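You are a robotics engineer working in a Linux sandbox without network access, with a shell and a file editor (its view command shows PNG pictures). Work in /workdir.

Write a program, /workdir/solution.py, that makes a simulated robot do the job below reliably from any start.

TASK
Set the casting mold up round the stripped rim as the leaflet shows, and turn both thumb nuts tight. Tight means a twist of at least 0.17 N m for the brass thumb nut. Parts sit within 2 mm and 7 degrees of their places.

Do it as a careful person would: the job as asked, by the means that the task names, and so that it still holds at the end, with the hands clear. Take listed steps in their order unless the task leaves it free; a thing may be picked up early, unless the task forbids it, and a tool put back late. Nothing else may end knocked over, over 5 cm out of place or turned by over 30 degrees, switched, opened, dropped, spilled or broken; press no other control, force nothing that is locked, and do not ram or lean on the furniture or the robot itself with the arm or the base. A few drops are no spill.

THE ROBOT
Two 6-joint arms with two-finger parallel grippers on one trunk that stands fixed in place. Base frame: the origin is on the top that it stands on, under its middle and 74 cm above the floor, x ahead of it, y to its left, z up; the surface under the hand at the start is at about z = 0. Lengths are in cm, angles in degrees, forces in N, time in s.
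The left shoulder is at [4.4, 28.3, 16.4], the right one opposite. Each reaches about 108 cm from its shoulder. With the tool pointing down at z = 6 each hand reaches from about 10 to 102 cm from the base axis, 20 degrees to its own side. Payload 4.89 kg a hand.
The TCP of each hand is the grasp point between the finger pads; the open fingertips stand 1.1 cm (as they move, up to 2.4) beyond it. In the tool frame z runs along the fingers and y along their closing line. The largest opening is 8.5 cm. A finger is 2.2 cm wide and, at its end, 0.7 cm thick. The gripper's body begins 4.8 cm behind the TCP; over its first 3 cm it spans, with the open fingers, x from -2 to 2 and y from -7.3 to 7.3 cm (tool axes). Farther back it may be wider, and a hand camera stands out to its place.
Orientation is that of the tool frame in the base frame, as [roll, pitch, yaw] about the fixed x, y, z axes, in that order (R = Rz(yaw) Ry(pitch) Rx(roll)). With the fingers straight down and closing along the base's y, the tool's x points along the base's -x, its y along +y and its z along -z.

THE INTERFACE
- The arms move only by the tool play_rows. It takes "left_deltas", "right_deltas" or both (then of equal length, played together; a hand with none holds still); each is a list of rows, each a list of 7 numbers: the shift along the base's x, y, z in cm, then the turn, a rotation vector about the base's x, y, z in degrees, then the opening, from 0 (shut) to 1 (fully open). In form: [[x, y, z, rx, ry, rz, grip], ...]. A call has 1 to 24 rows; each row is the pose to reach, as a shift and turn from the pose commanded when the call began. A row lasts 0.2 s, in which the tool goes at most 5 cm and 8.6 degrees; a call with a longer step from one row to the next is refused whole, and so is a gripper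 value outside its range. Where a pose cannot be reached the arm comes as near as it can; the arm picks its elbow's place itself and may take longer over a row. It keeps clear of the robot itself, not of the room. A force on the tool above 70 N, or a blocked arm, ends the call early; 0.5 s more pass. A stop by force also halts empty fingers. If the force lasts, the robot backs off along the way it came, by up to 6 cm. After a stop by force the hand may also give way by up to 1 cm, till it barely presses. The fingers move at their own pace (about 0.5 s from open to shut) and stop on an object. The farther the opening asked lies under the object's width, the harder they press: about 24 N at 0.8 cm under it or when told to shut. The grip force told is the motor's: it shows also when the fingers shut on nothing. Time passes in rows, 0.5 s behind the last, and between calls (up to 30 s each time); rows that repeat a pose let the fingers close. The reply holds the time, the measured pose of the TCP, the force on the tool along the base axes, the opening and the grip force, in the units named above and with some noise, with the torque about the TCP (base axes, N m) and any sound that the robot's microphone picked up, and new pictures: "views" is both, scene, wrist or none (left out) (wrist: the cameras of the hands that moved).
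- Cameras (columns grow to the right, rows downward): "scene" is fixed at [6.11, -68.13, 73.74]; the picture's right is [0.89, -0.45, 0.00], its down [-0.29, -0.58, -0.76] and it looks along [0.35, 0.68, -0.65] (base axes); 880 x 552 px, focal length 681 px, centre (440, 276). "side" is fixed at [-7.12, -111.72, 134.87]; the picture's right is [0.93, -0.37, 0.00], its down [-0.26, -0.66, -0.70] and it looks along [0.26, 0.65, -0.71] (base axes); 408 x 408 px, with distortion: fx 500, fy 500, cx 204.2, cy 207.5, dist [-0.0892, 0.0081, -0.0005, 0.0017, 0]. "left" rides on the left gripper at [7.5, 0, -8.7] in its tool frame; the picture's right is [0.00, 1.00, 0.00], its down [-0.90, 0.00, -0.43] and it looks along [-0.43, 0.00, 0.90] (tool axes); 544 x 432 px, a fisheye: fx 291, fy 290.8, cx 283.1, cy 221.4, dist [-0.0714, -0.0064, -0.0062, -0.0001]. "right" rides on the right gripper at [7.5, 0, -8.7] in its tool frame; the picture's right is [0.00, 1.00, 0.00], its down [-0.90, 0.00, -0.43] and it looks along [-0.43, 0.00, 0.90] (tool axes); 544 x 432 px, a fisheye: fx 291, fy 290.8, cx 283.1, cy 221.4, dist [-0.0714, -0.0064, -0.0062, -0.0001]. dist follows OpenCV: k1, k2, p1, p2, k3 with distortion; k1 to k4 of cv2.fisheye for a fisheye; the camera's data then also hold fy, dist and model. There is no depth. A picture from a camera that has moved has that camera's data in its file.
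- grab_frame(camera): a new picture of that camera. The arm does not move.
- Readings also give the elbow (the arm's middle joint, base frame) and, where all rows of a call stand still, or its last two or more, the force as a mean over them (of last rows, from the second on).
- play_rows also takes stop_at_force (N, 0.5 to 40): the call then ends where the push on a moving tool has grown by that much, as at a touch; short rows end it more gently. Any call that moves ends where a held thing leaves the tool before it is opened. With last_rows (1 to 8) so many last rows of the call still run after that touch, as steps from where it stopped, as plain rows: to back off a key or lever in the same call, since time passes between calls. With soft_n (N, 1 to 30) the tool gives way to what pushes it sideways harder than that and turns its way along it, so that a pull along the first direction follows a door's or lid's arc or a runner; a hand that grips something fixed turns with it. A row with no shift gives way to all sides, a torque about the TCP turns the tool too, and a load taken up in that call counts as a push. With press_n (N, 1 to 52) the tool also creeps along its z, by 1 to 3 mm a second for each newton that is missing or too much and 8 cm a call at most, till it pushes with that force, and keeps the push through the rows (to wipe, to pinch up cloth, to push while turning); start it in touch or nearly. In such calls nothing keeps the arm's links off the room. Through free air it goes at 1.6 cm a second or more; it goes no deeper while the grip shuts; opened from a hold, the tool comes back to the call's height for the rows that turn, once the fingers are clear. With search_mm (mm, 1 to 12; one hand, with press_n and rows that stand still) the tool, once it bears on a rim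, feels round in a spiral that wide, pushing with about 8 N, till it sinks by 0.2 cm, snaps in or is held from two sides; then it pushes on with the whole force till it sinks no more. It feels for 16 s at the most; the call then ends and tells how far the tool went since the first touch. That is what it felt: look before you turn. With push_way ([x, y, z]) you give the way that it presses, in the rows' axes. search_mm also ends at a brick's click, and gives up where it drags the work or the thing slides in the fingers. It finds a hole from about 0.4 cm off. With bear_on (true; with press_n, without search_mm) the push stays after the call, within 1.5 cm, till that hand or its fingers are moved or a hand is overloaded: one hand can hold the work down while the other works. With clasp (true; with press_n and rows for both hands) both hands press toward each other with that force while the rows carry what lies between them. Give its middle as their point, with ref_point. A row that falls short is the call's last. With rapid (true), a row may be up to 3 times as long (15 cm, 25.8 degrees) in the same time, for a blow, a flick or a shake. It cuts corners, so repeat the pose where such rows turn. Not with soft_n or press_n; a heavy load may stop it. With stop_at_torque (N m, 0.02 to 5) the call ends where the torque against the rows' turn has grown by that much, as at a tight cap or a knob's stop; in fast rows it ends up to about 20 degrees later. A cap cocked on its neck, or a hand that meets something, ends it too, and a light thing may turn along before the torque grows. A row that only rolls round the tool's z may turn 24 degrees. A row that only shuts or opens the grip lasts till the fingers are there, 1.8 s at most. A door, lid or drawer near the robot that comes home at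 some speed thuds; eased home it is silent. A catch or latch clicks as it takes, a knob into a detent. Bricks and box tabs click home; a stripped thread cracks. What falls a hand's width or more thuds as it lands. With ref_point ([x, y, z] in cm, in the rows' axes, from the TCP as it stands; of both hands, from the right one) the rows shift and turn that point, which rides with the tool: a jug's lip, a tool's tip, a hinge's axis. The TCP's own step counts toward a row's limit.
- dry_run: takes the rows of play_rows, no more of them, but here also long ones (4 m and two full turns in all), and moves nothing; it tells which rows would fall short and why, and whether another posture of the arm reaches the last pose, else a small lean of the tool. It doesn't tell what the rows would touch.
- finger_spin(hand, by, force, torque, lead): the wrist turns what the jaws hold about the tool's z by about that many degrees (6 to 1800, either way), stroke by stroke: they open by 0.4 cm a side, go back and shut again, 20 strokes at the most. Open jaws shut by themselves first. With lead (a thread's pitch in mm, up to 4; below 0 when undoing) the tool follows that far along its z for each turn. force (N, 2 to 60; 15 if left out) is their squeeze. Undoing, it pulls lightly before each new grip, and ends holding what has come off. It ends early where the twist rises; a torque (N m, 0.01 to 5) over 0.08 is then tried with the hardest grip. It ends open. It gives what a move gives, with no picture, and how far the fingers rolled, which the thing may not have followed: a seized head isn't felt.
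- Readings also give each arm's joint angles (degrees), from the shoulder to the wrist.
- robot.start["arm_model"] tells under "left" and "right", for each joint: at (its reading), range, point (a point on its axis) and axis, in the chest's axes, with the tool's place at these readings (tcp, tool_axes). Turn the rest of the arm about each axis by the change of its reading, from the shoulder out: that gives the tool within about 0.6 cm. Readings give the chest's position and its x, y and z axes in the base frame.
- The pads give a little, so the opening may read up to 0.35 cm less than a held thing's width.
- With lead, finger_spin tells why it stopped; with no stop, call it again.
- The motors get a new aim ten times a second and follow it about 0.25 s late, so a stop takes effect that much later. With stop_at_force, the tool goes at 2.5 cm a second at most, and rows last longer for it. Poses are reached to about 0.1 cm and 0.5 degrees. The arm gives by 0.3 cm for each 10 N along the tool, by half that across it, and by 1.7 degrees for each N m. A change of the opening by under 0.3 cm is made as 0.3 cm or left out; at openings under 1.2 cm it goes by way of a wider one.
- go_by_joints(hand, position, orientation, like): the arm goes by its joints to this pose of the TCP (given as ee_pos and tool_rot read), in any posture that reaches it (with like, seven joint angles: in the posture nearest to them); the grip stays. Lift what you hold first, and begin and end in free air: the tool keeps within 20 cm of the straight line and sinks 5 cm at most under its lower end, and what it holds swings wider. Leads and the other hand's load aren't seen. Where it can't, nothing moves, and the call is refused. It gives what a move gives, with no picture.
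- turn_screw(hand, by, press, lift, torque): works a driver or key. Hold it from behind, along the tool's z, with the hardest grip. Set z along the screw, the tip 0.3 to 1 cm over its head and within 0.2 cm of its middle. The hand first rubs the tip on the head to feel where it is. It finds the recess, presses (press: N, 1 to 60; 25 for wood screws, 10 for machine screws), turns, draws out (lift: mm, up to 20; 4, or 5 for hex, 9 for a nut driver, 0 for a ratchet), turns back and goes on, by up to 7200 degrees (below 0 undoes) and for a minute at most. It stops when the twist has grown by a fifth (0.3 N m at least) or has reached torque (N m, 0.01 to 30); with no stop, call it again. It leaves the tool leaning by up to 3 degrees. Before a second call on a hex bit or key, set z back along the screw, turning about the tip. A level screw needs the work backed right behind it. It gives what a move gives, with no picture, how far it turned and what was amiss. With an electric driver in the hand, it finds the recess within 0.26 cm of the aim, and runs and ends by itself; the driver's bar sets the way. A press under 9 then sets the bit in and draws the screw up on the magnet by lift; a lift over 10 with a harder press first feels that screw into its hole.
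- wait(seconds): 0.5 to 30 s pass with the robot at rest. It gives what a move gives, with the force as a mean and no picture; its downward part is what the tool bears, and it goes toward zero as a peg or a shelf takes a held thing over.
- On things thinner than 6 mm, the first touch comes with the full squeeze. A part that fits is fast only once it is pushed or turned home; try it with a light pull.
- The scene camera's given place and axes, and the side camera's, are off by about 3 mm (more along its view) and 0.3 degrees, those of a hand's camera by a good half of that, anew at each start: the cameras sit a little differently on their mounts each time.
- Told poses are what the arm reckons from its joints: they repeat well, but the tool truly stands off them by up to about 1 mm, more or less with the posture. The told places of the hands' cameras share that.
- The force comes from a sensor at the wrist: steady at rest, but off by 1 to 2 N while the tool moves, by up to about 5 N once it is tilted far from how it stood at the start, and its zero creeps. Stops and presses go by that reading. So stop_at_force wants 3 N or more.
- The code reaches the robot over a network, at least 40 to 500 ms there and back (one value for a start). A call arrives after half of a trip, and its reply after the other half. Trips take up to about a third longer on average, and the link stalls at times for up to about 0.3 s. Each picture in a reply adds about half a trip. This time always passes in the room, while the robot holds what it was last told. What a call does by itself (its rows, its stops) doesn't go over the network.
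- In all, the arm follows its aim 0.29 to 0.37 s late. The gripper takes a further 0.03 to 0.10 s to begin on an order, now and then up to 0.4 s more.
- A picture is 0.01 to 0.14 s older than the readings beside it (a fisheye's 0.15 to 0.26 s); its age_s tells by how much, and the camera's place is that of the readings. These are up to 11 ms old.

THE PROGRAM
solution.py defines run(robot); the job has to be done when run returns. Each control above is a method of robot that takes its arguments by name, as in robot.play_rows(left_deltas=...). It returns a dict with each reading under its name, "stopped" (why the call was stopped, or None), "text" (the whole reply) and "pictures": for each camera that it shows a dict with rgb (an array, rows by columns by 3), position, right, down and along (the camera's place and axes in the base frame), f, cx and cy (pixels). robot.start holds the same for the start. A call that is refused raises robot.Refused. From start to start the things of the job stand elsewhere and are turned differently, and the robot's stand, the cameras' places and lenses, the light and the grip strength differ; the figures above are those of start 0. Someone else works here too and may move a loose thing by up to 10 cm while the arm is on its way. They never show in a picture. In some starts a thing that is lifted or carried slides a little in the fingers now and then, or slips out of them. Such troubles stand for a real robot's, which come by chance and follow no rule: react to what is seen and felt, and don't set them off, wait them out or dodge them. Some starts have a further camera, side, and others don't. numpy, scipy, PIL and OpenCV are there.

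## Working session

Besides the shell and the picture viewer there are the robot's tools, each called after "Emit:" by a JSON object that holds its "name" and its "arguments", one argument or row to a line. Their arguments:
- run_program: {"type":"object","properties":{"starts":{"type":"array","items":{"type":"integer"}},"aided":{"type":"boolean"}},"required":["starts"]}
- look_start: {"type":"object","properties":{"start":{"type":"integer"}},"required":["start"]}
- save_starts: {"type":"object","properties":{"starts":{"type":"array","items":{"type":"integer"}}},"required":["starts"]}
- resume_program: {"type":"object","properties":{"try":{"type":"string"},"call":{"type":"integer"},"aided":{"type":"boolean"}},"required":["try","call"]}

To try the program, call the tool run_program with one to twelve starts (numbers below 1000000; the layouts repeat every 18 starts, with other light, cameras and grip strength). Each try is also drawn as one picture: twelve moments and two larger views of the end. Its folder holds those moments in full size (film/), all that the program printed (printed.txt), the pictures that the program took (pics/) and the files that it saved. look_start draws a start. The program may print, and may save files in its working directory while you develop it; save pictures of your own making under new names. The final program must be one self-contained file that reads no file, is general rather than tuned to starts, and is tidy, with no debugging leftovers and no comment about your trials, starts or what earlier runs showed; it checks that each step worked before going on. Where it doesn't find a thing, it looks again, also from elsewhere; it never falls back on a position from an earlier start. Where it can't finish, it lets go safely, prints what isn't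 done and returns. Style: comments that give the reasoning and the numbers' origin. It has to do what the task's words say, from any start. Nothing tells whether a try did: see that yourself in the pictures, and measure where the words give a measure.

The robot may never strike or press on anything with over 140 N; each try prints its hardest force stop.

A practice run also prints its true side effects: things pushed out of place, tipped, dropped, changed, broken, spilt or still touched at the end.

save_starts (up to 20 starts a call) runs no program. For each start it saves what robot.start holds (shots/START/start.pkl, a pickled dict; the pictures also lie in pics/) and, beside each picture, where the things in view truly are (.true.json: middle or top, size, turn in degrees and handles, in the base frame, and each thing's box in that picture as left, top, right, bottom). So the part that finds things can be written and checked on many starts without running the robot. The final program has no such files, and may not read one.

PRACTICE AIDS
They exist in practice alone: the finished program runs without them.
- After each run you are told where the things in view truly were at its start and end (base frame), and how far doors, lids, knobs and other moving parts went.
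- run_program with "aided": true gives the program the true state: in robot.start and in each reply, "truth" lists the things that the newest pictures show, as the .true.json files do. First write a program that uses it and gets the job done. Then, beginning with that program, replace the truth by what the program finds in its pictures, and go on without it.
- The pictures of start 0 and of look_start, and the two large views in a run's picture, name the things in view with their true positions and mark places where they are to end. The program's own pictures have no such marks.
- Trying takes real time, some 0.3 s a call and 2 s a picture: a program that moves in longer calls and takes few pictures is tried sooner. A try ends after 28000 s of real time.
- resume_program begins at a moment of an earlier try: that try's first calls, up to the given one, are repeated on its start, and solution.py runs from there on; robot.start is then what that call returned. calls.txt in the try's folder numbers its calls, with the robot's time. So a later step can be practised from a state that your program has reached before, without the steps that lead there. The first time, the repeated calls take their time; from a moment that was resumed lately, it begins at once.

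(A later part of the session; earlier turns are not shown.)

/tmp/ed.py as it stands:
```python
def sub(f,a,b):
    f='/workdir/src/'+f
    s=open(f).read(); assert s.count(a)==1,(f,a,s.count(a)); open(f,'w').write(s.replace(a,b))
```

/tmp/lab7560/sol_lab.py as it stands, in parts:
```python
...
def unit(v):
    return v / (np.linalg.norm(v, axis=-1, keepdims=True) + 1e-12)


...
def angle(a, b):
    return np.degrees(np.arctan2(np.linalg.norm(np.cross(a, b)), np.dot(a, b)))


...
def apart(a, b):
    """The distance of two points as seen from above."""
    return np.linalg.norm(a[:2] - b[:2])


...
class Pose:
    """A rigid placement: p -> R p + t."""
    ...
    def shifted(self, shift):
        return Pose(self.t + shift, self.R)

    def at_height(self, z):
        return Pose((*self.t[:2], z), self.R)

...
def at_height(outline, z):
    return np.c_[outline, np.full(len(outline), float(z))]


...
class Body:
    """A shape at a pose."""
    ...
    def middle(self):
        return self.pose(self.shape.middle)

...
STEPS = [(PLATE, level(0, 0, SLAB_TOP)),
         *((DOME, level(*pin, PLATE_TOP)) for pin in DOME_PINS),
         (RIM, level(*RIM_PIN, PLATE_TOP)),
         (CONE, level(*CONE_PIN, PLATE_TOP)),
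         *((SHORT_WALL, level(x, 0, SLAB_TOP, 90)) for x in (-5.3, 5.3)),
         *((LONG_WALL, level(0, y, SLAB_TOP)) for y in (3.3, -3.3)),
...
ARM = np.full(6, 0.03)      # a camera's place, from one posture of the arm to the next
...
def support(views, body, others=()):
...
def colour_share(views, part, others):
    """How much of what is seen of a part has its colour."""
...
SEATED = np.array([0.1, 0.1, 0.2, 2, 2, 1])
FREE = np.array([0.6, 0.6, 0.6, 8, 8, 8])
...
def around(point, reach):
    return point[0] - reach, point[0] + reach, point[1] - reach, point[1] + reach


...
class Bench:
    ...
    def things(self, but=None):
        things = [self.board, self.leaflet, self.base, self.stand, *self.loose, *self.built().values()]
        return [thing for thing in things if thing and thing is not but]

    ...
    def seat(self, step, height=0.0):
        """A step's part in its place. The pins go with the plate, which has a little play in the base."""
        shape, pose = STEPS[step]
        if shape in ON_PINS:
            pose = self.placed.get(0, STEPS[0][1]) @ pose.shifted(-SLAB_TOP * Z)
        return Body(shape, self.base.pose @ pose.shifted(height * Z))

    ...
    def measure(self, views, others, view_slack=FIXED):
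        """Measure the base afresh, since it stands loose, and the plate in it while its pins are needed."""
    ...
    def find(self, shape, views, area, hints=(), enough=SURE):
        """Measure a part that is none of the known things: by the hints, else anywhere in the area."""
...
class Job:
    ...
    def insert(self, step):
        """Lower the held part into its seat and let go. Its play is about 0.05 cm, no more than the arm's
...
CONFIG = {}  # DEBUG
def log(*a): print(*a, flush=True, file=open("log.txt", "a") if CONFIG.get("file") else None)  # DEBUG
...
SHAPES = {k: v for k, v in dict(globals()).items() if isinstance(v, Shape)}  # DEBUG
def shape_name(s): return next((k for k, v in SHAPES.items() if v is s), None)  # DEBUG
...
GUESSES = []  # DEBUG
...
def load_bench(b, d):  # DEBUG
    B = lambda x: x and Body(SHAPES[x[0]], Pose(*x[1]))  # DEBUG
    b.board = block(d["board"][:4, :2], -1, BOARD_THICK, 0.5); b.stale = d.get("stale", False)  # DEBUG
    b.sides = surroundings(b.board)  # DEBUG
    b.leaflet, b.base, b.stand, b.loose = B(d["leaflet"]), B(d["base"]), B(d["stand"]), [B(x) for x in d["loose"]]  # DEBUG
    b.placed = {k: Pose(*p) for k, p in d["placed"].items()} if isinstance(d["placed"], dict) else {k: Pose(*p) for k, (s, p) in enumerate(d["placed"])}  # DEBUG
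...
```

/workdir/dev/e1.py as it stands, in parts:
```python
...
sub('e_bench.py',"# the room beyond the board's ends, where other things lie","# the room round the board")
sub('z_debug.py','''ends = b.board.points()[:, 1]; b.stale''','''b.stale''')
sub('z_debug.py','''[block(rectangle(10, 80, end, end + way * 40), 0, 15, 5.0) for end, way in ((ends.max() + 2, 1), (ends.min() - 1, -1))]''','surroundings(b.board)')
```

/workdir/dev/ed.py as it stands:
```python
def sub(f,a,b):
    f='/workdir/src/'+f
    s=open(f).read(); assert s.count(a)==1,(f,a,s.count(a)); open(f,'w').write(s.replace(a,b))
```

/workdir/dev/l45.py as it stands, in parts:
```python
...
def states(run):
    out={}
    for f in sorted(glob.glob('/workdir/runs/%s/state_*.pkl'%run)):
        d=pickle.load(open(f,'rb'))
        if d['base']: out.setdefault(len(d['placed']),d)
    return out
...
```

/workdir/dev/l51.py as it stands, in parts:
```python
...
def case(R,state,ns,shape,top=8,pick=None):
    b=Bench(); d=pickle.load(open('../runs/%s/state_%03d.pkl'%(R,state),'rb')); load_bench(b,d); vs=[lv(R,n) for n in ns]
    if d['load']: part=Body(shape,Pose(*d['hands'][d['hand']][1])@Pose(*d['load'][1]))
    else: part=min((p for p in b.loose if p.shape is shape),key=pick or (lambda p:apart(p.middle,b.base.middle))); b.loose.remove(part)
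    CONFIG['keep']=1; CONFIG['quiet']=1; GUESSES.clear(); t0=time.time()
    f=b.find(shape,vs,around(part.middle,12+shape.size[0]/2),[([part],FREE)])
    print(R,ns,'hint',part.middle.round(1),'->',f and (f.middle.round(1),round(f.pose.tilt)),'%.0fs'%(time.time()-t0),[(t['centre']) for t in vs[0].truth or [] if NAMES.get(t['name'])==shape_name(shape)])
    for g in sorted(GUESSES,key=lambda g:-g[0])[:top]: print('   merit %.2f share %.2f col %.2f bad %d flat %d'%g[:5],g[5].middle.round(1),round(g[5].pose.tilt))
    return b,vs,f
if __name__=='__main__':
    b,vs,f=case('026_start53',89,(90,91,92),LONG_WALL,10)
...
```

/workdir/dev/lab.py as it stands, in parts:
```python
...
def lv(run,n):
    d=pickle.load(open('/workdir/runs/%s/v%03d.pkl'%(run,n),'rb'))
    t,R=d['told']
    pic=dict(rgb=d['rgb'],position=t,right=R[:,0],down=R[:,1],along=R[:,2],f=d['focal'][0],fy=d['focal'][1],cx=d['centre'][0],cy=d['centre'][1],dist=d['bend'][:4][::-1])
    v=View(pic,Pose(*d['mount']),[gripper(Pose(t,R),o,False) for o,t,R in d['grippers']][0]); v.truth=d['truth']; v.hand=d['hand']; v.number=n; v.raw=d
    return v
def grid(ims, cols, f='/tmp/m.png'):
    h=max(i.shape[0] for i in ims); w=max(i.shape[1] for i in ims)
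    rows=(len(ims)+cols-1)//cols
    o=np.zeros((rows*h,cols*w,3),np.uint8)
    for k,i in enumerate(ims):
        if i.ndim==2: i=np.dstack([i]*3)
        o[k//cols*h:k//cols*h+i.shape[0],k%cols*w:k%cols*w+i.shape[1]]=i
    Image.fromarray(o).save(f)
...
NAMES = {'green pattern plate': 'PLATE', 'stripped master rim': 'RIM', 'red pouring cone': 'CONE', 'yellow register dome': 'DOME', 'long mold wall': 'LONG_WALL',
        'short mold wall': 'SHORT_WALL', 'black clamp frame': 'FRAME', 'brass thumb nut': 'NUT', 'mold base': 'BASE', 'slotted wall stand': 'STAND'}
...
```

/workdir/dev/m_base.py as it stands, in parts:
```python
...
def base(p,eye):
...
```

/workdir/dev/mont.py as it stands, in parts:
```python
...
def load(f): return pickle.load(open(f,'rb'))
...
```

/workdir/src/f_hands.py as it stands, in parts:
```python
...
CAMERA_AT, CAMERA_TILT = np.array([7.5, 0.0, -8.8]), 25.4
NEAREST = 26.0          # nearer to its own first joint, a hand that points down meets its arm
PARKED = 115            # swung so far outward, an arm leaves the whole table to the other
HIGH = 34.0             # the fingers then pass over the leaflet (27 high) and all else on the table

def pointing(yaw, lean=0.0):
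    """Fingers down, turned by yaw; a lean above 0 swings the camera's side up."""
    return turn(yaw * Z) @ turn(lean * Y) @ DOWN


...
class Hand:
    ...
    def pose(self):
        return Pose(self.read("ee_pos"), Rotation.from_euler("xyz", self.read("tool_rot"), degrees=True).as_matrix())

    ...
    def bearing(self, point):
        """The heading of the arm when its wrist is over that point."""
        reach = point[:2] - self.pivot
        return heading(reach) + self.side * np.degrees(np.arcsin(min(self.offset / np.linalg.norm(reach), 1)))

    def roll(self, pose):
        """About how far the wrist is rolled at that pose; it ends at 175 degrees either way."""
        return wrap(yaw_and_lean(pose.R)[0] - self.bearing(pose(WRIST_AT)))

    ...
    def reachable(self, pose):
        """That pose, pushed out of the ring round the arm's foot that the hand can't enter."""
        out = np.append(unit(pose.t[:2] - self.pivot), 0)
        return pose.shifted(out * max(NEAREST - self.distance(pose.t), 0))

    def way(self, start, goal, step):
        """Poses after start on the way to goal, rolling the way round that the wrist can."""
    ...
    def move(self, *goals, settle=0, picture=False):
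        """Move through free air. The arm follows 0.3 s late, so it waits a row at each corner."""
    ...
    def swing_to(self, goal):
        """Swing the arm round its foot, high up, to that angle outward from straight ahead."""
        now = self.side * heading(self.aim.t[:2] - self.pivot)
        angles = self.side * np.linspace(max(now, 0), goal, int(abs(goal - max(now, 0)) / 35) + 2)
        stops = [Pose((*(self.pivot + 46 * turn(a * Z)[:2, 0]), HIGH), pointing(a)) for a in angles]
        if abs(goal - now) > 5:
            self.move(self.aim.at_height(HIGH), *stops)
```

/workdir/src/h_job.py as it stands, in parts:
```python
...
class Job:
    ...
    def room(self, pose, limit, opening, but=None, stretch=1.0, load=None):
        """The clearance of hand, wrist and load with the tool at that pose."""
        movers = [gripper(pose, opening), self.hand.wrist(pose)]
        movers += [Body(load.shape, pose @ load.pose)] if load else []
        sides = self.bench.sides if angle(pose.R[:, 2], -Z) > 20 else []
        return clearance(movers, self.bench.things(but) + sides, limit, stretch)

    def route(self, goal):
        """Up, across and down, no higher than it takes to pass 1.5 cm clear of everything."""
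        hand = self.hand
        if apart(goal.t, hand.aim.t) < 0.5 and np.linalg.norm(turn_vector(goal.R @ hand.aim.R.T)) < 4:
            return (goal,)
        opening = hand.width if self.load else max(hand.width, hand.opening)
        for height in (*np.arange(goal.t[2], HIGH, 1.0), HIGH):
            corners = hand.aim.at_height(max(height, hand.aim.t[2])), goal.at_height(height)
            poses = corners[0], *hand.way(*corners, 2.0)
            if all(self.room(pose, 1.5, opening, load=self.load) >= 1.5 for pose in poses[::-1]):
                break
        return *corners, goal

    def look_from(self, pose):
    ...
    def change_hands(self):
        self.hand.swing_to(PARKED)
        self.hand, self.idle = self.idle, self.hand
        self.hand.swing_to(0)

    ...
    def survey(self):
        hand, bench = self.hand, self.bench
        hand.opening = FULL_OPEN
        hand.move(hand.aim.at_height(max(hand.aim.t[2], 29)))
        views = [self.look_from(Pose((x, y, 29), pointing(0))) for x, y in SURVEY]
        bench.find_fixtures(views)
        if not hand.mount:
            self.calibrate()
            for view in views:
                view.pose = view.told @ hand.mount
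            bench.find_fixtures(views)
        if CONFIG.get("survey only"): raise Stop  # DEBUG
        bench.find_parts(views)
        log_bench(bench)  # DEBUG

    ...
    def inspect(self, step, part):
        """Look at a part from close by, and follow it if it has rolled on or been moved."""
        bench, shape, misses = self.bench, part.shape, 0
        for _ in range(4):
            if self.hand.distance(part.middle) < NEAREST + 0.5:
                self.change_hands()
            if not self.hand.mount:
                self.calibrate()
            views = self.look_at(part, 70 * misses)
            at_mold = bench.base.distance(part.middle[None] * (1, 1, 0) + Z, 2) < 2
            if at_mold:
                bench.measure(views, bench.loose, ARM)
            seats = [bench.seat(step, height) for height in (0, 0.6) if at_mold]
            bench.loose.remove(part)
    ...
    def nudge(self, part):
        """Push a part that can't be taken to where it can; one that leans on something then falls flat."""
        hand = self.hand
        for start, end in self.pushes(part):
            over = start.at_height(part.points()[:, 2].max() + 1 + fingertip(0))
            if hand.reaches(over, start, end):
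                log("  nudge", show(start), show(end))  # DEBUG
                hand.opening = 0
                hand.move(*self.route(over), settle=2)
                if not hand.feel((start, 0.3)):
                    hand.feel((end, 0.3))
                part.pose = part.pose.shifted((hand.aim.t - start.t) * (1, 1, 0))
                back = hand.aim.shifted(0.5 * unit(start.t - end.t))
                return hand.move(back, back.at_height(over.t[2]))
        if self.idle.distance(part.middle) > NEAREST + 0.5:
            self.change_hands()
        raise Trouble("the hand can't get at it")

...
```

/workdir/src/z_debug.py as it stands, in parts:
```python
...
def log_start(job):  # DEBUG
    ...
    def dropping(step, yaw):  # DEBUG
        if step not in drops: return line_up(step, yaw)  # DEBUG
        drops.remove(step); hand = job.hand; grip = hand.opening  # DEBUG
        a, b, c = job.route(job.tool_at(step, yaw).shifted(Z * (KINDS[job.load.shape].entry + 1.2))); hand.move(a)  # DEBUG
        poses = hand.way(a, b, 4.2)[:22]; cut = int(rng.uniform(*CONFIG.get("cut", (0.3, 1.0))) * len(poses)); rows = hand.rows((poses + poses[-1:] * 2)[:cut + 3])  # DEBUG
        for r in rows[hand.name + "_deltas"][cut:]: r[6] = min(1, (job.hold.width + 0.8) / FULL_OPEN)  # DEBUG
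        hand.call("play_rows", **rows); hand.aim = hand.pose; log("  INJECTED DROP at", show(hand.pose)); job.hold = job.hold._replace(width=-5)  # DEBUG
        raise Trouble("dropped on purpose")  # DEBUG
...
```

```bash
cd /workdir/dev; cat > e2.py <<'E'
from ed import sub
sub('f_hands.py','''NEAREST = 26.0          # nearer to its own first joint, a hand that points down meets its arm
''','''NEAREST = 26.0          # nearer to its own first joint, a hand that points down meets its arm
FARTHEST = 82.0         # there the arm is stretched, with the hand on the table; 0.38 sooner for each cm higher
''')
sub('f_hands.py','''        """That pose, pushed out of the ring round the arm's foot that the hand can't enter."""
        out = np.append(unit(pose.t[:2] - self.pivot), 0)
        return pose.shifted(out * max(NEAREST - self.distance(pose.t), 0))
''','''        """That pose, pushed into the ring round the arm's foot that the hand can reach."""
        out, distance = np.append(unit(pose.t[:2] - self.pivot), 0), self.distance(pose.t)
        return pose.shifted(out * (np.clip(distance, NEAREST, FARTHEST - 0.38 * pose.t[2]) - distance))

    def serves(self, point):
        """Whether it can look at a thing there from all round, and take it."""
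        return NEAREST + 0.5 < self.distance(point) < FARTHEST - 9

    def upright(self, pose):
        """That pose with the fingers straight down, if it leans much."""
        if angle(pose.R[:, 2], -Z) < 10:
            return pose
        return self.reachable(Pose(pose.t, pointing(self.bearing(pose.t) + self.roll(pose))))
''')
sub('f_hands.py','''            self.move(self.aim.at_height(HIGH), *stops)''','''            self.move(self.reachable(self.aim.at_height(HIGH)), *stops)''')
sub('h_job.py','''        """Up, across and down, no higher than it takes to pass 1.5 cm clear of everything."""''',
'''        """Up, across and down, no higher than it takes to pass 1.5 cm clear of everything.
        The hand goes across upright, since its wrist sweeps far out when it leans."""''')
sub('h_job.py','''            corners = hand.aim.at_height(max(height, hand.aim.t[2])), goal.at_height(height)
            poses = corners[0], *hand.way(*corners, 2.0)
            if all(self.room(pose, 1.5, opening, load=self.load) >= 1.5 for pose in poses[::-1]):
                break
        return *corners, goal
''','''            start, end = hand.aim.at_height(max(height, hand.aim.t[2])), goal.at_height(height)
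            corners = start, hand.upright(start), hand.upright(end), end
            poses = [pose for leg in zip(corners, corners[1:]) for pose in hand.way(*leg, 2.0)]
            if all(self.room(pose, 1.5, opening, load=self.load) >= 1.5 for pose in poses[::-1]):
                break
        return *corners, goal
''')
sub('h_job.py','''        hand.move(hand.aim.at_height(max(hand.aim.t[2], 29)))''','''        hand.move(hand.reachable(hand.aim.at_height(max(hand.aim.t[2], 29))))''')
sub('h_job.py','''            if self.hand.distance(part.middle) < NEAREST + 0.5:
                self.change_hands()''','''            if self.idle.serves(part.middle) and not self.hand.serves(part.middle):
                self.change_hands()''')
sub('h_job.py','''        if self.idle.distance(part.middle) > NEAREST + 0.5:''','''        if self.idle.serves(part.middle):''')
sub('z_debug.py','''        a, b, c = job.route(job.tool_at''','''        a, _, _, b, c = job.route(job.tool_at''')
E
python3 e2.py; python3 - <<'E'
import pickle,numpy as np
s=pickle.load(open('/workdir/shots/5/start.pkl','rb'))
for h in ('left','right'): print(h,np.array(s['arm_model'][h]['point'][0][:2])+s['chest position'][:2])
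E
grep -h "  part (" ../runs/02[0-6]*/log.txt ../runs/01[89]*/printed.txt 2>/dev/null | python3 -c "
import sys,numpy as np
P=np.array([[float(x) for x in l.split('(')[1].split()[:2]] for l in sys.stdin])
print(len(P),P.min(0),P.max(0))
for p in ((4.4,28.3),(4.4,-28.3)): d=np.linalg.norm(P-p,axis=1); print(np.sort(d)[[0,1,2,-5,-4,-3,-2,-1]].round(1))"
```

```text
left [ 5.99 41.99]
right [  5.99 -42.01]
443 [ 11.   -33.12] [48.66 33.02]
[10.5 10.5 10.5 67.3 67.4 68.1 68.7 71.5]
[15.1 15.1 16.3 67.4 67.4 69.3 69.4 75.6]
```

```bash
cd /workdir/dev; python3 - <<'E'
import pickle,numpy as np
for n in (0,5):
  s=pickle.load(open('/workdir/shots/%d/start.pkl'%n,'rb'))
  m=s['arm_model']['left']
  for k,v in m.items(): print(k,np.round(v,2).tolist() if k!='x' else v)
  print(s['chest position'])
E
grep -h "fall short" ../runs/02[0-6]*/trace.txt | cut -c1-260 | awk 'NR%12==0' | head -12
```

```text
at [6.58, -2.95, 0.0, 97.05, 94.03, 89.87, 6.57]
range [[-170.0, 170.0], [-95.0, 112.0], [0.0, 0.0], [2.0, 164.0], [-66.0, 273.0], [-170.0, 170.0], [-175.0, 175.0]]
point [[6.0, 42.0, 0.0], [4.42, 28.29, 0.0], [4.42, 28.29, 0.0], [3.75, 41.56, 42.45], [42.59, 37.07, 39.65], [41.13, 24.46, 39.65], [51.05, 23.29, 29.63]]
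axis [[0.0, 0.0, -1.0], [0.11, 0.99, 0.0], [0.0, 0.0, 0.0], [0.11, 0.99, 0.0], [-0.11, -0.99, 0.0], [0.99, -0.11, -0.0], [0.0, 0.0, 1.0]]
   dry left [ -1.   7.  -8.  50.  20. 171.   1.] left hand would fall short: row 5, 6 (row 5: joint 6 at its end (1 is at the shoulder); short by 0.1 cm and 31.0 degrees; another posture of the arm reaches the last pose)
   dry left [  -7.   -2.  -15.   -5.   54. -171.    1.] left hand would fall short: row 5, 6 (row 5: joint 6 at its end (1 is at the shoulder); short by 0.3 cm and 54.0 degrees; another posture of the arm reaches the last pose)
   dry right [-5.  5. -6.  0.  0.  4.  1.] right hand would fall short: row 1 (row 1: the arm would meet the other arm; short by 0.6 cm and 0.0 degrees; no clear posture reaches the last pose from here; it does with the tool turned by [15.0, -Traceback (most recent call last):
  File "<stdin>", line 5, in <module>
    return _wrapfunc(a, 'round', decimals=decimals, out=out)
    return _wrapit(obj, method, *args, **kwds)
    result = getattr(arr, method)(*args, **kwds)
numpy._core._exceptions._UFuncOutputCastingError: Cannot cast ufunc 'multiply' output from dtype('float64') to dtype('bool') with casting rule 'same_kind'
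```

```bash
cd /workdir/dev; cat > e3.py <<'E'
from ed import sub
sub('f_hands.py','''FARTHEST = 82.0         # there the arm is stretched, with the hand on the table; 0.38 sooner for each cm higher''',
'''FARTHEST = 91.0         # the arm is nearly stretched there at the table, and 0.33 nearer for each cm above it''')
sub('f_hands.py','FARTHEST - 0.38 * pose.t[2]','FARTHEST - 0.33 * pose.t[2]')
sub('f_hands.py','FARTHEST - 9','FARTHEST - 6')
E
python3 e3.py; python3 l51.py; python3 - <<'E'
import sys; sys.path.insert(0,'/workdir/dev')
from lab import *
grid([lv('026_start53',n).image.astype(np.uint8) for n in (90,91,92,106,107,108)],3)
E
```

```text
026_start53 (90, 91, 92) hint [33.  14.  10.2] -> (array([16.9, 19.7,  5.5]), 89) 4s [[29.3, 22.6, 2.3], [41.6, -4.0, 4.0]]
   merit 1.00 share 0.43 col 0.95 bad 0 flat 1 [17.3 19.7  4.9] 90
   merit 1.00 share 0.53 col 0.93 bad 0 flat 0 [16.9 19.7  5.5] 89
   merit 1.00 share 0.95 col 0.09 bad 0 flat 0 [32.1 33.   4.1] 69
   merit 0.98 share 0.41 col 0.94 bad 0 flat 1 [16.3 19.7  4.9] 90
   merit 0.97 share 0.50 col 0.95 bad 0 flat 0 [13.9 19.7  3.5] 91
   merit 0.86 share 0.39 col 0.94 bad 2 flat 0 [18.5  2.7 10.6] 106
   merit 0.85 share 0.33 col 0.85 bad 0 flat 1 [17.6 20.9  5.5] 90
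   merit 0.82 share 0.29 col 0.86 bad 0 flat 1 [17.8 20.9  4.9] 90
   merit 0.81 share 0.32 col 0.98 bad 2 flat 0 [18.   1.8  9. ] 114
   merit 0.80 share 0.32 col 0.77 bad 0 flat 1 [18.3 21.1  5.5] 90
[29.38701781 22.54497283  2.26747778] 90.07664121390313 Support(good=np.int64(572), seen=633) 0.8442305041941232
[[4.5, -0.42, 0.01], [4.92, -0.23, 0.02], [5.0, -0.22, 0.03]]
[[4.8, -0.27, -0.0], [5.35, -0.15, 0.0], [5.54, -0.04, 0.03]]
[[5.13, -0.25, -0.0], [5.48, -0.04, 0.0], [5.49, -0.03, 0.01]]
table [[[ 5.479351   -0.12846279  0.01000309]
  [ 5.4795456  -0.12471247  0.01370096]]]
```

View /tmp/m.png

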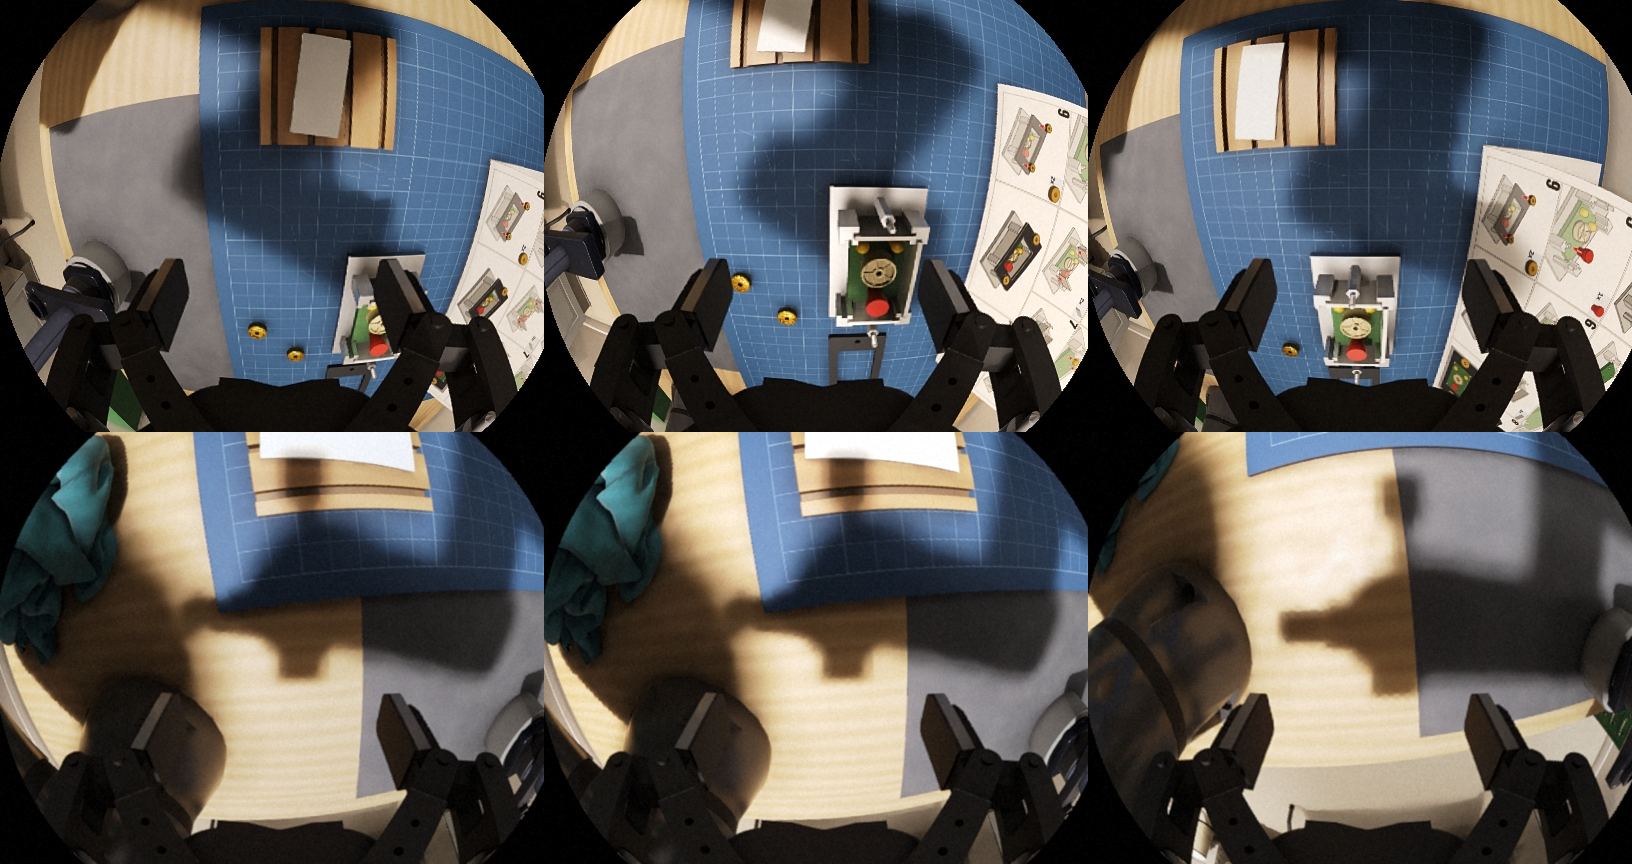

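```bash
cd /workdir/dev; cat > l54.py <<'E'
# regression of Bench.find over all non-trivial close looks of aided runs
from lab import *
import time,re
def cases(runs):
    for R in runs:
        d='/workdir/runs/'+R; f=d+'/log.txt' if os.path.exists(d+'/log.txt') else d+'/printed.txt'
        states=sorted(int(s[-7:-4]) for s in glob.glob(d+'/state_*.pkl')); step=None
        for l in open(f):
            if l.startswith('=='): step=int(l.split()[1])
            m=re.match(r'  find (\d+) (\w+) guesses (\d+)',l)
            if m and int(m[3])>4 and states and SHAPES[m[2]] is STEPS[step][0]:
                n=int(m[1]); yield R,max(s for s in states if s<n),n,SHAPES[m[2]],step
def one(R,state,n,shape,step):
    b=Bench(); d=pickle.load(open('../runs/%s/state_%03d.pkl'%(R,state),'rb'))
    if not d['base']: return
    load_bench(b,d); vs=[lv(R,k) for k in (n,n+1,n+2)]
    if not vs[0].truth: return
    loose=[p for p in b.loose if p.shape is shape]
    if d['load']: part=Body(shape,Pose(*d['hands'][d['hand']][1])@Pose(*d['load'][1]))
    elif loose: part=min(loose,key=lambda p:apart(p.middle,b.seat(step).middle)); b.loose.remove(part)
    else: part=None
    at=np.mean([v.raw['grippers'][0][1] for v in vs],0)
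    if part is None or apart(part.middle,at)>7: part=Body(shape,Pose(at*(1,1,0)+8*Z))
    at_mold=b.base.distance(part.middle[None]*(1,1,0)+Z,2)<2
    S.log=lambda *a:0
    if at_mold:
        try: b.measure(vs,b.loose+[part],ARM)
        except Trouble: pass
    seats=[b.seat(step,h) for h in (0,0.6) if at_mold]
    CONFIG['keep']=1; CONFIG['quiet']=1; GUESSES.clear(); t0=time.time()
    f=b.find(shape,vs,around(part.middle,12+shape.size[0]/2),[(seats,SEATED),([part],FREE)])
    known=[t.middle for t in b.things() if t.shape is shape]
    T=[np.array(t['centre']) for v in vs for t in v.truth or [] if NAMES.get(t['name'])==shape_name(shape)]
    T=[t for t in T if all(np.linalg.norm(t-k)>1 for k in known)]
    t=min(T,key=lambda t:np.linalg.norm(t-(f or part).middle),default=None)
    ok='ok ' if f and t is not None and np.linalg.norm(t-f.middle)<0.5 else 'NONE' if not f else 'WRONG'
    s=f and support(vs,f,b.things(b.leaflet))
    print(R,n,shape_name(shape),ok,f and '%s t%.0f %.2f(%d) col %.2f'%(f.middle.round(1),f.pose.tilt,s.share,s.seen,colour_share(vs,f,b.things(b.leaflet))),'true',t if ok!='ok ' else '','off %.0f'%apart(t,at) if t is not None else '','%.0fs'%(time.time()-t0),flush=True)
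    return b,vs,f,t
if __name__=='__main__':
    runs=sorted(os.path.basename(r) for p in sys.argv[1].split(',') for r in glob.glob('/workdir/runs/%s*'%p))
    k,m=(int(x) for x in sys.argv[2].split('/'))
    for i,c in enumerate(cases(runs)):
        if i%m==k and (len(sys.argv)<4 or shape_name(c[3]) in sys.argv[3]): one(*c)
E
(python3 l54.py 018,019,020,023,026 0/2 > /tmp/r0.txt 2>&1 &) ; python3 l54.py 018,019,020,023,026 1/2 > /tmp/r1.txt 2>&1; sleep 20; cat /tmp/r0.txt /tmp/r1.txt | sort -k1,1 -k2,2n > /tmp/base.txt; cat /tmp/base.txt
```

```text
018_start0 54 SHORT_WALL ok  [28.6 22.5  3.2] t0 0.89(352) col 0.66 true  off 2 1s
018_start0 57 SHORT_WALL ok  [28.6 22.5  3.3] t0 0.88(357) col 0.55 true  off 3 0s
018_start0 60 SHORT_WALL NONE None true [28.6 22.5  3.2] off 20 4s
018_start0 70 SHORT_WALL ok  [25.2 22.5  3.2] t0 0.87(381) col 0.52 true  off 6 0s
018_start0 73 SHORT_WALL ok  [28.6 23.1  3.2] t0 0.89(361) col 0.51 true  off 3 1s
018_start0 76 SHORT_WALL ok  [28.6 23.5  3.2] t0 0.80(360) col 0.49 true  off 3 0s
018_start0 84 SHORT_WALL NONE None true [28.6 23.5  3.2] off 14 5s
018_start0 87 SHORT_WALL NONE None true [28.6 23.5  3.2] off 12 5s
018_start0 100 SHORT_WALL WRONG [28.6 22.6  3.2] t0 0.66(394) col 0.47 true [28.6 23.3  3.2] off 3 5s
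018_start0 103 SHORT_WALL WRONG [28.6 22.6  3.2] t0 0.68(354) col 0.45 true [28.6 23.3  3.2] off 3 6s
018_start0 106 SHORT_WALL NONE None true [28.6 23.3  3.2] off 12 4s
018_start0 109 SHORT_WALL NONE None true [28.6 23.3  3.2] off 14 5s
018_start0 119 SHORT_WALL ok  [25.2 22.5  3.2] t0 0.78(374) col 0.49 true  off 6 0s
018_start0 122 SHORT_WALL ok  [28.6 22.9  3.2] t0 0.91(395) col 0.66 true  off 3 0s
018_start0 125 SHORT_WALL ok  [28.6 23.1  3.2] t0 0.92(398) col 0.52 true  off 3 0s
018_start0 128 SHORT_WALL ok  [28.6 23.2  3.2] t0 0.72(398) col 0.49 true  off 3 0s
018_start0 131 SHORT_WALL ok  [28.6 23.6  3.2] t0 0.92(356) col 0.51 true  off 2 0s
018_start0 134 SHORT_WALL ok  [28.6 23.6  3.2] t0 0.89(356) col 0.64 true  off 3 0s
018_start0 137 SHORT_WALL ok  [28.6 23.6  3.2] t0 0.89(392) col 0.52 true  off 3 0s
018_start0 140 SHORT_WALL ok  [28.6 24.   3.2] t0 0.85(398) col 0.51 true  off 3 0s
018_start0 143 SHORT_WALL ok  [28.6 23.7  3.2] t0 0.72(359) col 0.50 true  off 2 0s
018_start15 53 CONE ok  [22.1  1.1  1.7] t82 0.81(337) col 0.98 true  off 3 5s
018_start15 63 SHORT_WALL ok  [28.6 22.5  3.2] t0 0.75(340) col 0.47 true  off 3 5s
018_start15 66 SHORT_WALL WRONG [28.6 22.3  3.2] t0 0.61(354) col 0.37 true [28.6 23.4  3.2] off 3 4s
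018_start15 69 SHORT_WALL ok  [28.6 23.3  3.2] t0 0.80(285) col 0.23 true  off 10 2s
018_start15 72 SHORT_WALL NONE None true [28.6 23.4  3.2] off 9 4s
018_start15 82 SHORT_WALL ok  [25.2 22.5  3.2] t0 0.87(385) col 0.37 true  off 6 0s
018_start15 85 SHORT_WALL NONE None true [28.6 23.4  3.2] off 20 4s
018_start15 88 SHORT_WALL NONE None true [28.6 23.4  3.2] off 7 5s
018_start15 91 SHORT_WALL NONE None true [28.6 23.4  3.2] off 27 4s
018_start15 99 SHORT_WALL ok  [25.2 22.5  3.2] t0 0.79(390) col 0.61 true  off 3 0s
018_start15 102 SHORT_WALL ok  [25.2 22.8  3.2] t0 0.91(390) col 0.59 true  off 3 0s
018_start15 105 SHORT_WALL ok  [25.2 22.8  3.2] t0 0.93(354) col 0.90 true  off 3 0s
018_start15 108 SHORT_WALL ok  [25.2 22.9  3.2] t0 0.83(354) col 0.89 true  off 3 0s
018_start15 111 SHORT_WALL ok  [25.3 23.2  3.2] t0 0.91(389) col 0.57 true  off 3 0s
018_start15 114 SHORT_WALL ok  [25.3 23.5  3.2] t0 0.92(389) col 0.57 true  off 3 0s
018_start15 117 SHORT_WALL ok  [25.2 23.7  3.2] t0 0.87(354) col 0.90 true  off 3 0s
018_start15 120 SHORT_WALL ok  [25.3 23.9  3.2] t0 0.89(354) col 0.90 true  off 3 0s
018_start15 123 SHORT_WALL WRONG [35.5 34.2  0.4] t90 0.56(456) col 0.88 true [28.6 23.4  3.2] off 11 5s
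018_start15 126 SHORT_WALL WRONG [25.3 25.2  4.1] t0 0.85(295) col 0.74 true [25.2 23.9  3.2] off 14 5s
018_start15 129 SHORT_WALL WRONG [22.7 34.2  0.3] t90 0.50(479) col 0.62 true [25.2 23.9  3.2] off 15 5s
018_start15 142 SHORT_WALL ok  [28.6 22.9  3.2] t0 0.92(395) col 0.52 true  off 3 0s
018_start15 145 SHORT_WALL WRONG [28.7 22.7  3.3] t0 0.65(391) col 0.47 true [28.6 23.5  3.2] off 3 5s
018_start5 20 DOME ok  [14.6  1.1  0.7] t93 0.83(154) col 0.89 true  off 3 2s
018_start5 49 CONE ok  [16.1 22.1  1.1] t80 0.80(301) col 0.96 true  off 3 5s
018_start5 59 SHORT_WALL ok  [28.6 22.5  3.3] t0 0.86(360) col 0.34 true  off 3 0s
018_start5 62 SHORT_WALL ok  [28.6 22.5  3.2] t0 0.90(393) col 0.18 true  off 5 0s
018_start5 65 SHORT_WALL WRONG [25.1 22.5  4.2] t0 0.56(325) col 0.51 true [28.6 22.5  3.2] off 4 4s
018_start5 68 SHORT_WALL ok  [25.1 22.5  3.2] t0 0.89(184) col 0.28 true  off 3 0s
018_start5 71 SHORT_WALL ok  [25.1 22.5  3.2] t0 0.88(193) col 0.70 true  off 3 0s
018_start5 74 SHORT_WALL ok  [25.2 22.6  3.1] t0 0.64(102) col 0.87 true  off 3 5s
018_start5 77 SHORT_WALL ok  [25.2 22.6  3.1] t0 0.61(156) col 0.67 true  off 5 6s
018_start5 80 SHORT_WALL WRONG [30.7 22.4  4.1] t180 0.54(410) col 0.46 true [28.6 22.5  3.2] off 11 5s
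018_start5 97 SHORT_WALL ok  [25.2 22.6  3.3] t0 0.92(358) col 0.41 true  off 3 0s
018_start5 107 LONG_WALL ok  [35.4 22.5  3.3] t0 0.94(631) col 0.79 true  off 3 0s
018_start5 114 LONG_WALL ok  [32.  22.5  3.3] t0 0.90(655) col 0.69 true  off 3 0s
019_start12 34 RIM ok  [ 16.8 -15.1   1.4] t13 0.95(707) col 0.89 true  off 3 13s
019_start15 19 PLATE ok  [45.2  9.9  1.8] t180 0.85(371) col 0.96 true  off 9 2s
019_start15 117 NUT ok  [ 36.9 -19.3   1.3] t0 0.82(308) col 0.62 true  off 5 1s
020_start1 16 PLATE ok  [40.9  7.6  1.9] t8 0.89(563) col 0.96 true  off 11 9s
020_start1 19 PLATE ok  [41.   7.6  1.9] t8 0.80(671) col 0.96 true  off 3 8s
020_start1 50 CONE ok  [11.7 -0.8  1.7] t0 0.63(292) col 0.56 true  off 3 6s
020_start1 66 SHORT_WALL ok  [28.6  0.4  0.9] t90 0.90(528) col 0.99 true  off 11 2s
020_start1 89 LONG_WALL ok  [40.6 11.9  0.8] t90 0.98(416) col 0.99 true  off 15 3s
020_start1 115 FRAME NONE None true [ 38.6 -16.1   5.5] off 14 8s
020_start1 118 FRAME NONE None true [ 38.6 -16.1   5.5] off 12 8s
020_start1 121 FRAME NONE None true [ 38.6 -16.1   5.5] off 3 8s
020_start1 131 NUT ok  [37.5 -1.8  5.4] t0 0.54(288) col 0.94 true  off 5 18s
020_start2 23 DOME ok  [23.6  0.4  1.5] t0 0.93(132) col 0.67 true  off 12 0s
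020_start2 43 RIM ok  [38.2 10.3  2.4] t90 0.72(385) col 0.77 true  off 12 4s
020_start2 46 RIM ok  [38.2 10.3  2.3] t90 0.71(482) col 0.69 true  off 3 12s
020_start2 49 RIM ok  [45.  17.9  2.4] t90 0.80(418) col 0.94 true  off 3 8s
020_start2 61 RIM ok  [25.1  6.5  2.4] t90 0.84(409) col 0.86 true  off 3 5s
020_start2 84 SHORT_WALL ok  [28.6 22.5  3.2] t0 0.72(384) col 0.52 true  off 3 4s
020_start2 94 SHORT_WALL ok  [26.1 -7.1  3.4] t91 0.86(432) col 0.94 true  off 13 5s
020_start2 97 SHORT_WALL ok  [26.2 -7.1  3.4] t89 0.83(461) col 0.65 true  off 3 6s
020_start2 114 LONG_WALL ok  [31.9 22.5  3.2] t0 0.82(499) col 0.77 true  off 3 7s
020_start2 117 LONG_WALL ok  [32.6  1.8  2.8] t0 0.78(736) col 0.89 true  off 2 6s
020_start2 147 NUT ok  [ 32.1 -12.1   1.4] t23 0.86(221) col 0.64 true  off 6 13s
020_start2 150 NUT ok  [ 32.1 -12.1   1.6] t26 0.81(264) col 0.78 true  off 3 16s
020_start4 37 RIM ok  [38.1 -2.1  4.7] t30 0.91(723) col 0.95 true  off 2 7s
020_start4 47 CONE ok  [31.  -7.6  2.3] t0 0.84(293) col 0.83 true  off 5 1s
020_start4 60 SHORT_WALL ok  [26.1 -0.7  0.8] t90 0.92(513) col 0.98 true  off 14 2s
020_start4 90 LONG_WALL ok  [32.8  2.3  2.8] t0 0.81(706) col 0.81 true  off 2 5s
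020_start4 103 FRAME ok  [ 40.1 -13.1   4.7] t25 0.90(1010) col 0.82 true  off 7 9s
020_start4 106 FRAME NONE None true [ 40.1 -13.    4.7] off 3 8s
020_start7 16 PLATE ok  [44.5  3.8  3. ] t52 0.78(610) col 0.94 true  off 12 3s
020_start7 19 PLATE NONE None true [44.5  4.   3.5] off 10 4s
020_start7 22 PLATE NONE None true [44.5  4.   3.5] off 3 3s
020_start7 30 PLATE ok  [44.4  3.8  3.2] t52 0.76(708) col 0.94 true  off 3 6s
020_start7 33 PLATE ok  [44.4  3.8  3.1] t52 0.70(718) col 0.94 true  off 3 7s
020_start7 36 PLATE ok  [44.4  3.9  3.1] t52 0.74(744) col 0.93 true  off 2 5s
020_start7 39 PLATE ok  [44.4  3.9  3.1] t52 0.71(716) col 0.94 true  off 3 8s
020_start7 42 PLATE ok  [44.4  3.9  3.1] t52 0.74(744) col 0.93 true  off 3 3s
020_start7 45 PLATE ok  [44.4  3.8  3.1] t52 0.73(717) col 0.94 true  off 3 6s
020_start7 48 PLATE ok  [44.4  3.9  3.1] t52 0.74(744) col 0.93 true  off 2 3s
020_start7 51 PLATE ok  [44.4  3.9  3.1] t52 0.71(716) col 0.94 true  off 3 6s
020_start7 54 PLATE ok  [44.4  3.9  3.1] t52 0.74(744) col 0.93 true  off 3 3s
020_start7 57 PLATE ok  [44.4  3.8  3.1] t52 0.71(717) col 0.94 true  off 3 6s
020_start7 60 PLATE ok  [44.4  3.9  3.1] t52 0.76(744) col 0.93 true  off 2 3s
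020_start7 63 PLATE ok  [44.4  3.9  3.1] t52 0.71(716) col 0.94 true  off 3 9s
023_start45 16 PLATE NONE None true [41.4 -1.1  5.7] off 11 7s
023_start45 19 PLATE NONE None true [41.4 -1.1  5.7] off 9 6s
023_start45 22 PLATE NONE None true [41.4 -1.1  5.7] off 3 3s
023_start45 77 LONG_WALL ok  [43.2  2.3  1.7] t112 0.77(611) col 0.99 true  off 14 5s
023_start45 80 LONG_WALL ok  [43.2  2.3  1.7] t113 0.78(698) col 0.98 true  off 3 3s
023_start45 83 LONG_WALL ok  [44.   2.7  0.9] t90 0.89(768) col 0.99 true  off 4 2s
023_start45 92 LONG_WALL ok  [44.6  3.   0.9] t90 0.79(700) col 0.99 true  off 3 2s
023_start46 37 RIM NONE None true [37.4 -2.4  4.7] off 3 3s
023_start46 40 RIM ok  [37.4 -2.3  4.8] t31 0.79(727) col 0.96 true  off 4 1s
023_start46 86 FRAME ok  [38.3 -4.   6.6] t0 0.71(982) col 0.71 true  off 3 7s
023_start49 23 DOME ok  [35.9 -7.8  3.8] t0 0.75(109) col 0.89 true  off 5 0s
023_start49 76 LONG_WALL ok  [35.5 22.5  3.3] t0 0.90(615) col 0.85 true  off 3 1s
023_start49 93 FRAME ok  [ 39.8 -13.4   4.5] t154 0.70(1041) col 0.82 true  off 7 6s
023_start49 96 FRAME NONE None true [ 39.7 -13.    4.7] off 3 7s
023_start50 53 CONE ok  [32.2 -5.6  2.2] t110 0.86(310) col 0.98 true  off 7 3s
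023_start50 56 CONE ok  [32.2 -5.6  2.2] t109 0.79(314) col 0.92 true  off 3 4s
023_start50 69 SHORT_WALL ok  [28.6 22.5  3.2] t0 0.77(364) col 0.60 true  off 3 4s
023_start50 72 SHORT_WALL ok  [29.1  8.   2.7] t0 0.88(439) col 0.45 true  off 11 2s
023_start50 99 LONG_WALL ok  [26.7 13.7  1.7] t85 0.92(740) col 0.99 true  off 12 6s
023_start50 102 LONG_WALL ok  [26.7 13.7  1.7] t83 0.94(749) col 0.98 true  off 3 6s
026_start45 16 PLATE ok  [39.2 -0.4  5.3] t72 0.76(486) col 0.91 true  off 12 9s
026_start45 19 PLATE ok  [39.2 -0.5  5.5] t71 0.57(733) col 0.92 true  off 3 10s
026_start45 74 LONG_WALL ok  [43.7  3.7  0.9] t90 0.92(574) col 0.99 true  off 15 2s
026_start45 109 FRAME WRONG [ 38.3 -13.4   6.6] t180 0.56(1091) col 0.73 true [ 38.3 -12.8   6.6] off 1 10s
026_start45 112 FRAME WRONG [38.4 -9.1  6.6] t0 0.56(935) col 0.47 true [ 38.3 -12.8   6.6] off 3 8s
026_start46 64 SHORT_WALL NONE None true [37.4 -6.4  5.2] off 6 1s
026_start46 67 SHORT_WALL WRONG [38.3 -9.2  3.7] t0 0.58(273) col 0.83 true [37.4 -6.4  5.2] off 5 3s
026_start46 75 SHORT_WALL WRONG [38.7  2.7  4.1] t34 0.83(145) col 0.94 true [37.4 -6.4  5.2] off 1 3s
026_start46 78 SHORT_WALL WRONG [37.1  4.7  2.7] t0 0.59(323) col 0.42 true [37.4 -6.4  5.2] off 11 4s
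026_start46 81 SHORT_WALL NONE None true [37.4 -6.4  5.2] off 12 4s
026_start46 105 SHORT_WALL NONE None true [37.4 -6.4  5.2] off 42 4s
026_start46 108 SHORT_WALL NONE None true [37.4 -6.4  5.2] off 42 4s
026_start52 30 DOME ok  [31.   0.1  1.4] t0 0.77(119) col 0.77 true  off 8 0s
026_start52 78 LONG_WALL NONE None true [33.7  7.7  3.5] off 14 5s
026_start52 81 LONG_WALL ok  [33.6  7.7  3.6] t9 0.85(745) col 0.77 true  off 13 7s
026_start52 84 LONG_WALL ok  [33.7  7.7  3.6] t9 0.85(701) col 0.95 true  off 3 7s
026_start52 114 NUT ok  [ 39.7 -16.4   1.3] t0 0.80(297) col 0.60 true  off 3 1s
026_start53 16 PLATE ok  [43.3 11.2  1.1] t0 0.86(484) col 0.97 true  off 15 1s
026_start53 56 CONE ok  [ 33.5 -11.3   3.5] t0 0.81(278) col 0.96 true  off 9 1s
026_start53 59 CONE ok  [ 33.5 -11.3   3.5] t0 0.79(297) col 0.95 true  off 3 1s
026_start53 90 LONG_WALL WRONG [16.9 19.7  5.5] t89 0.54(778) col 0.93 true [29.3 22.6  2.3] off 12 6s
026_start53 98 LONG_WALL NONE None true [29.3 22.6  2.3] off 15 6s
026_start53 101 LONG_WALL NONE None true [29.3 22.6  2.3] off 18 6s
026_start53 104 LONG_WALL WRONG [12.8 24.1  0.4] t74 0.54(753) col 0.68 true [29.3 22.6  2.3] off 18 6s
026_start53 107 LONG_WALL WRONG [12.8 24.2  0.1] t90 0.53(688) col 0.67 true [29.3 22.6  2.3] off 18 6s
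026_start53 110 LONG_WALL WRONG [12.8 24.2  0.1] t90 0.53(687) col 0.67 true [29.3 22.6  2.3] off 19 6s
026_start53 113 LONG_WALL WRONG [12.8 24.2 -0. ] t86 0.55(710) col 0.62 true [29.3 22.6  2.3] off 14 5s
026_start53 116 LONG_WALL WRONG [12.8 24.2 -0.1] t90 0.56(710) col 0.62 true [29.3 22.6  2.3] off 14 4s
026_start53 119 LONG_WALL WRONG [12.9 24.2 -0.1] t90 0.55(710) col 0.61 true [29.3 22.6  2.3] off 14 4s
026_start53 125 LONG_WALL NONE None true [29.3 22.6  2.3] off 13 6s
026_start53 131 LONG_WALL WRONG [12.8 24.1  0.4] t90 0.63(750) col 0.68 true [29.3 22.6  2.3] off 15 6s
026_start53 137 LONG_WALL WRONG [12.8 24.2 -0.1] t90 0.58(710) col 0.64 true [29.3 22.6  2.3] off 14 5s
```

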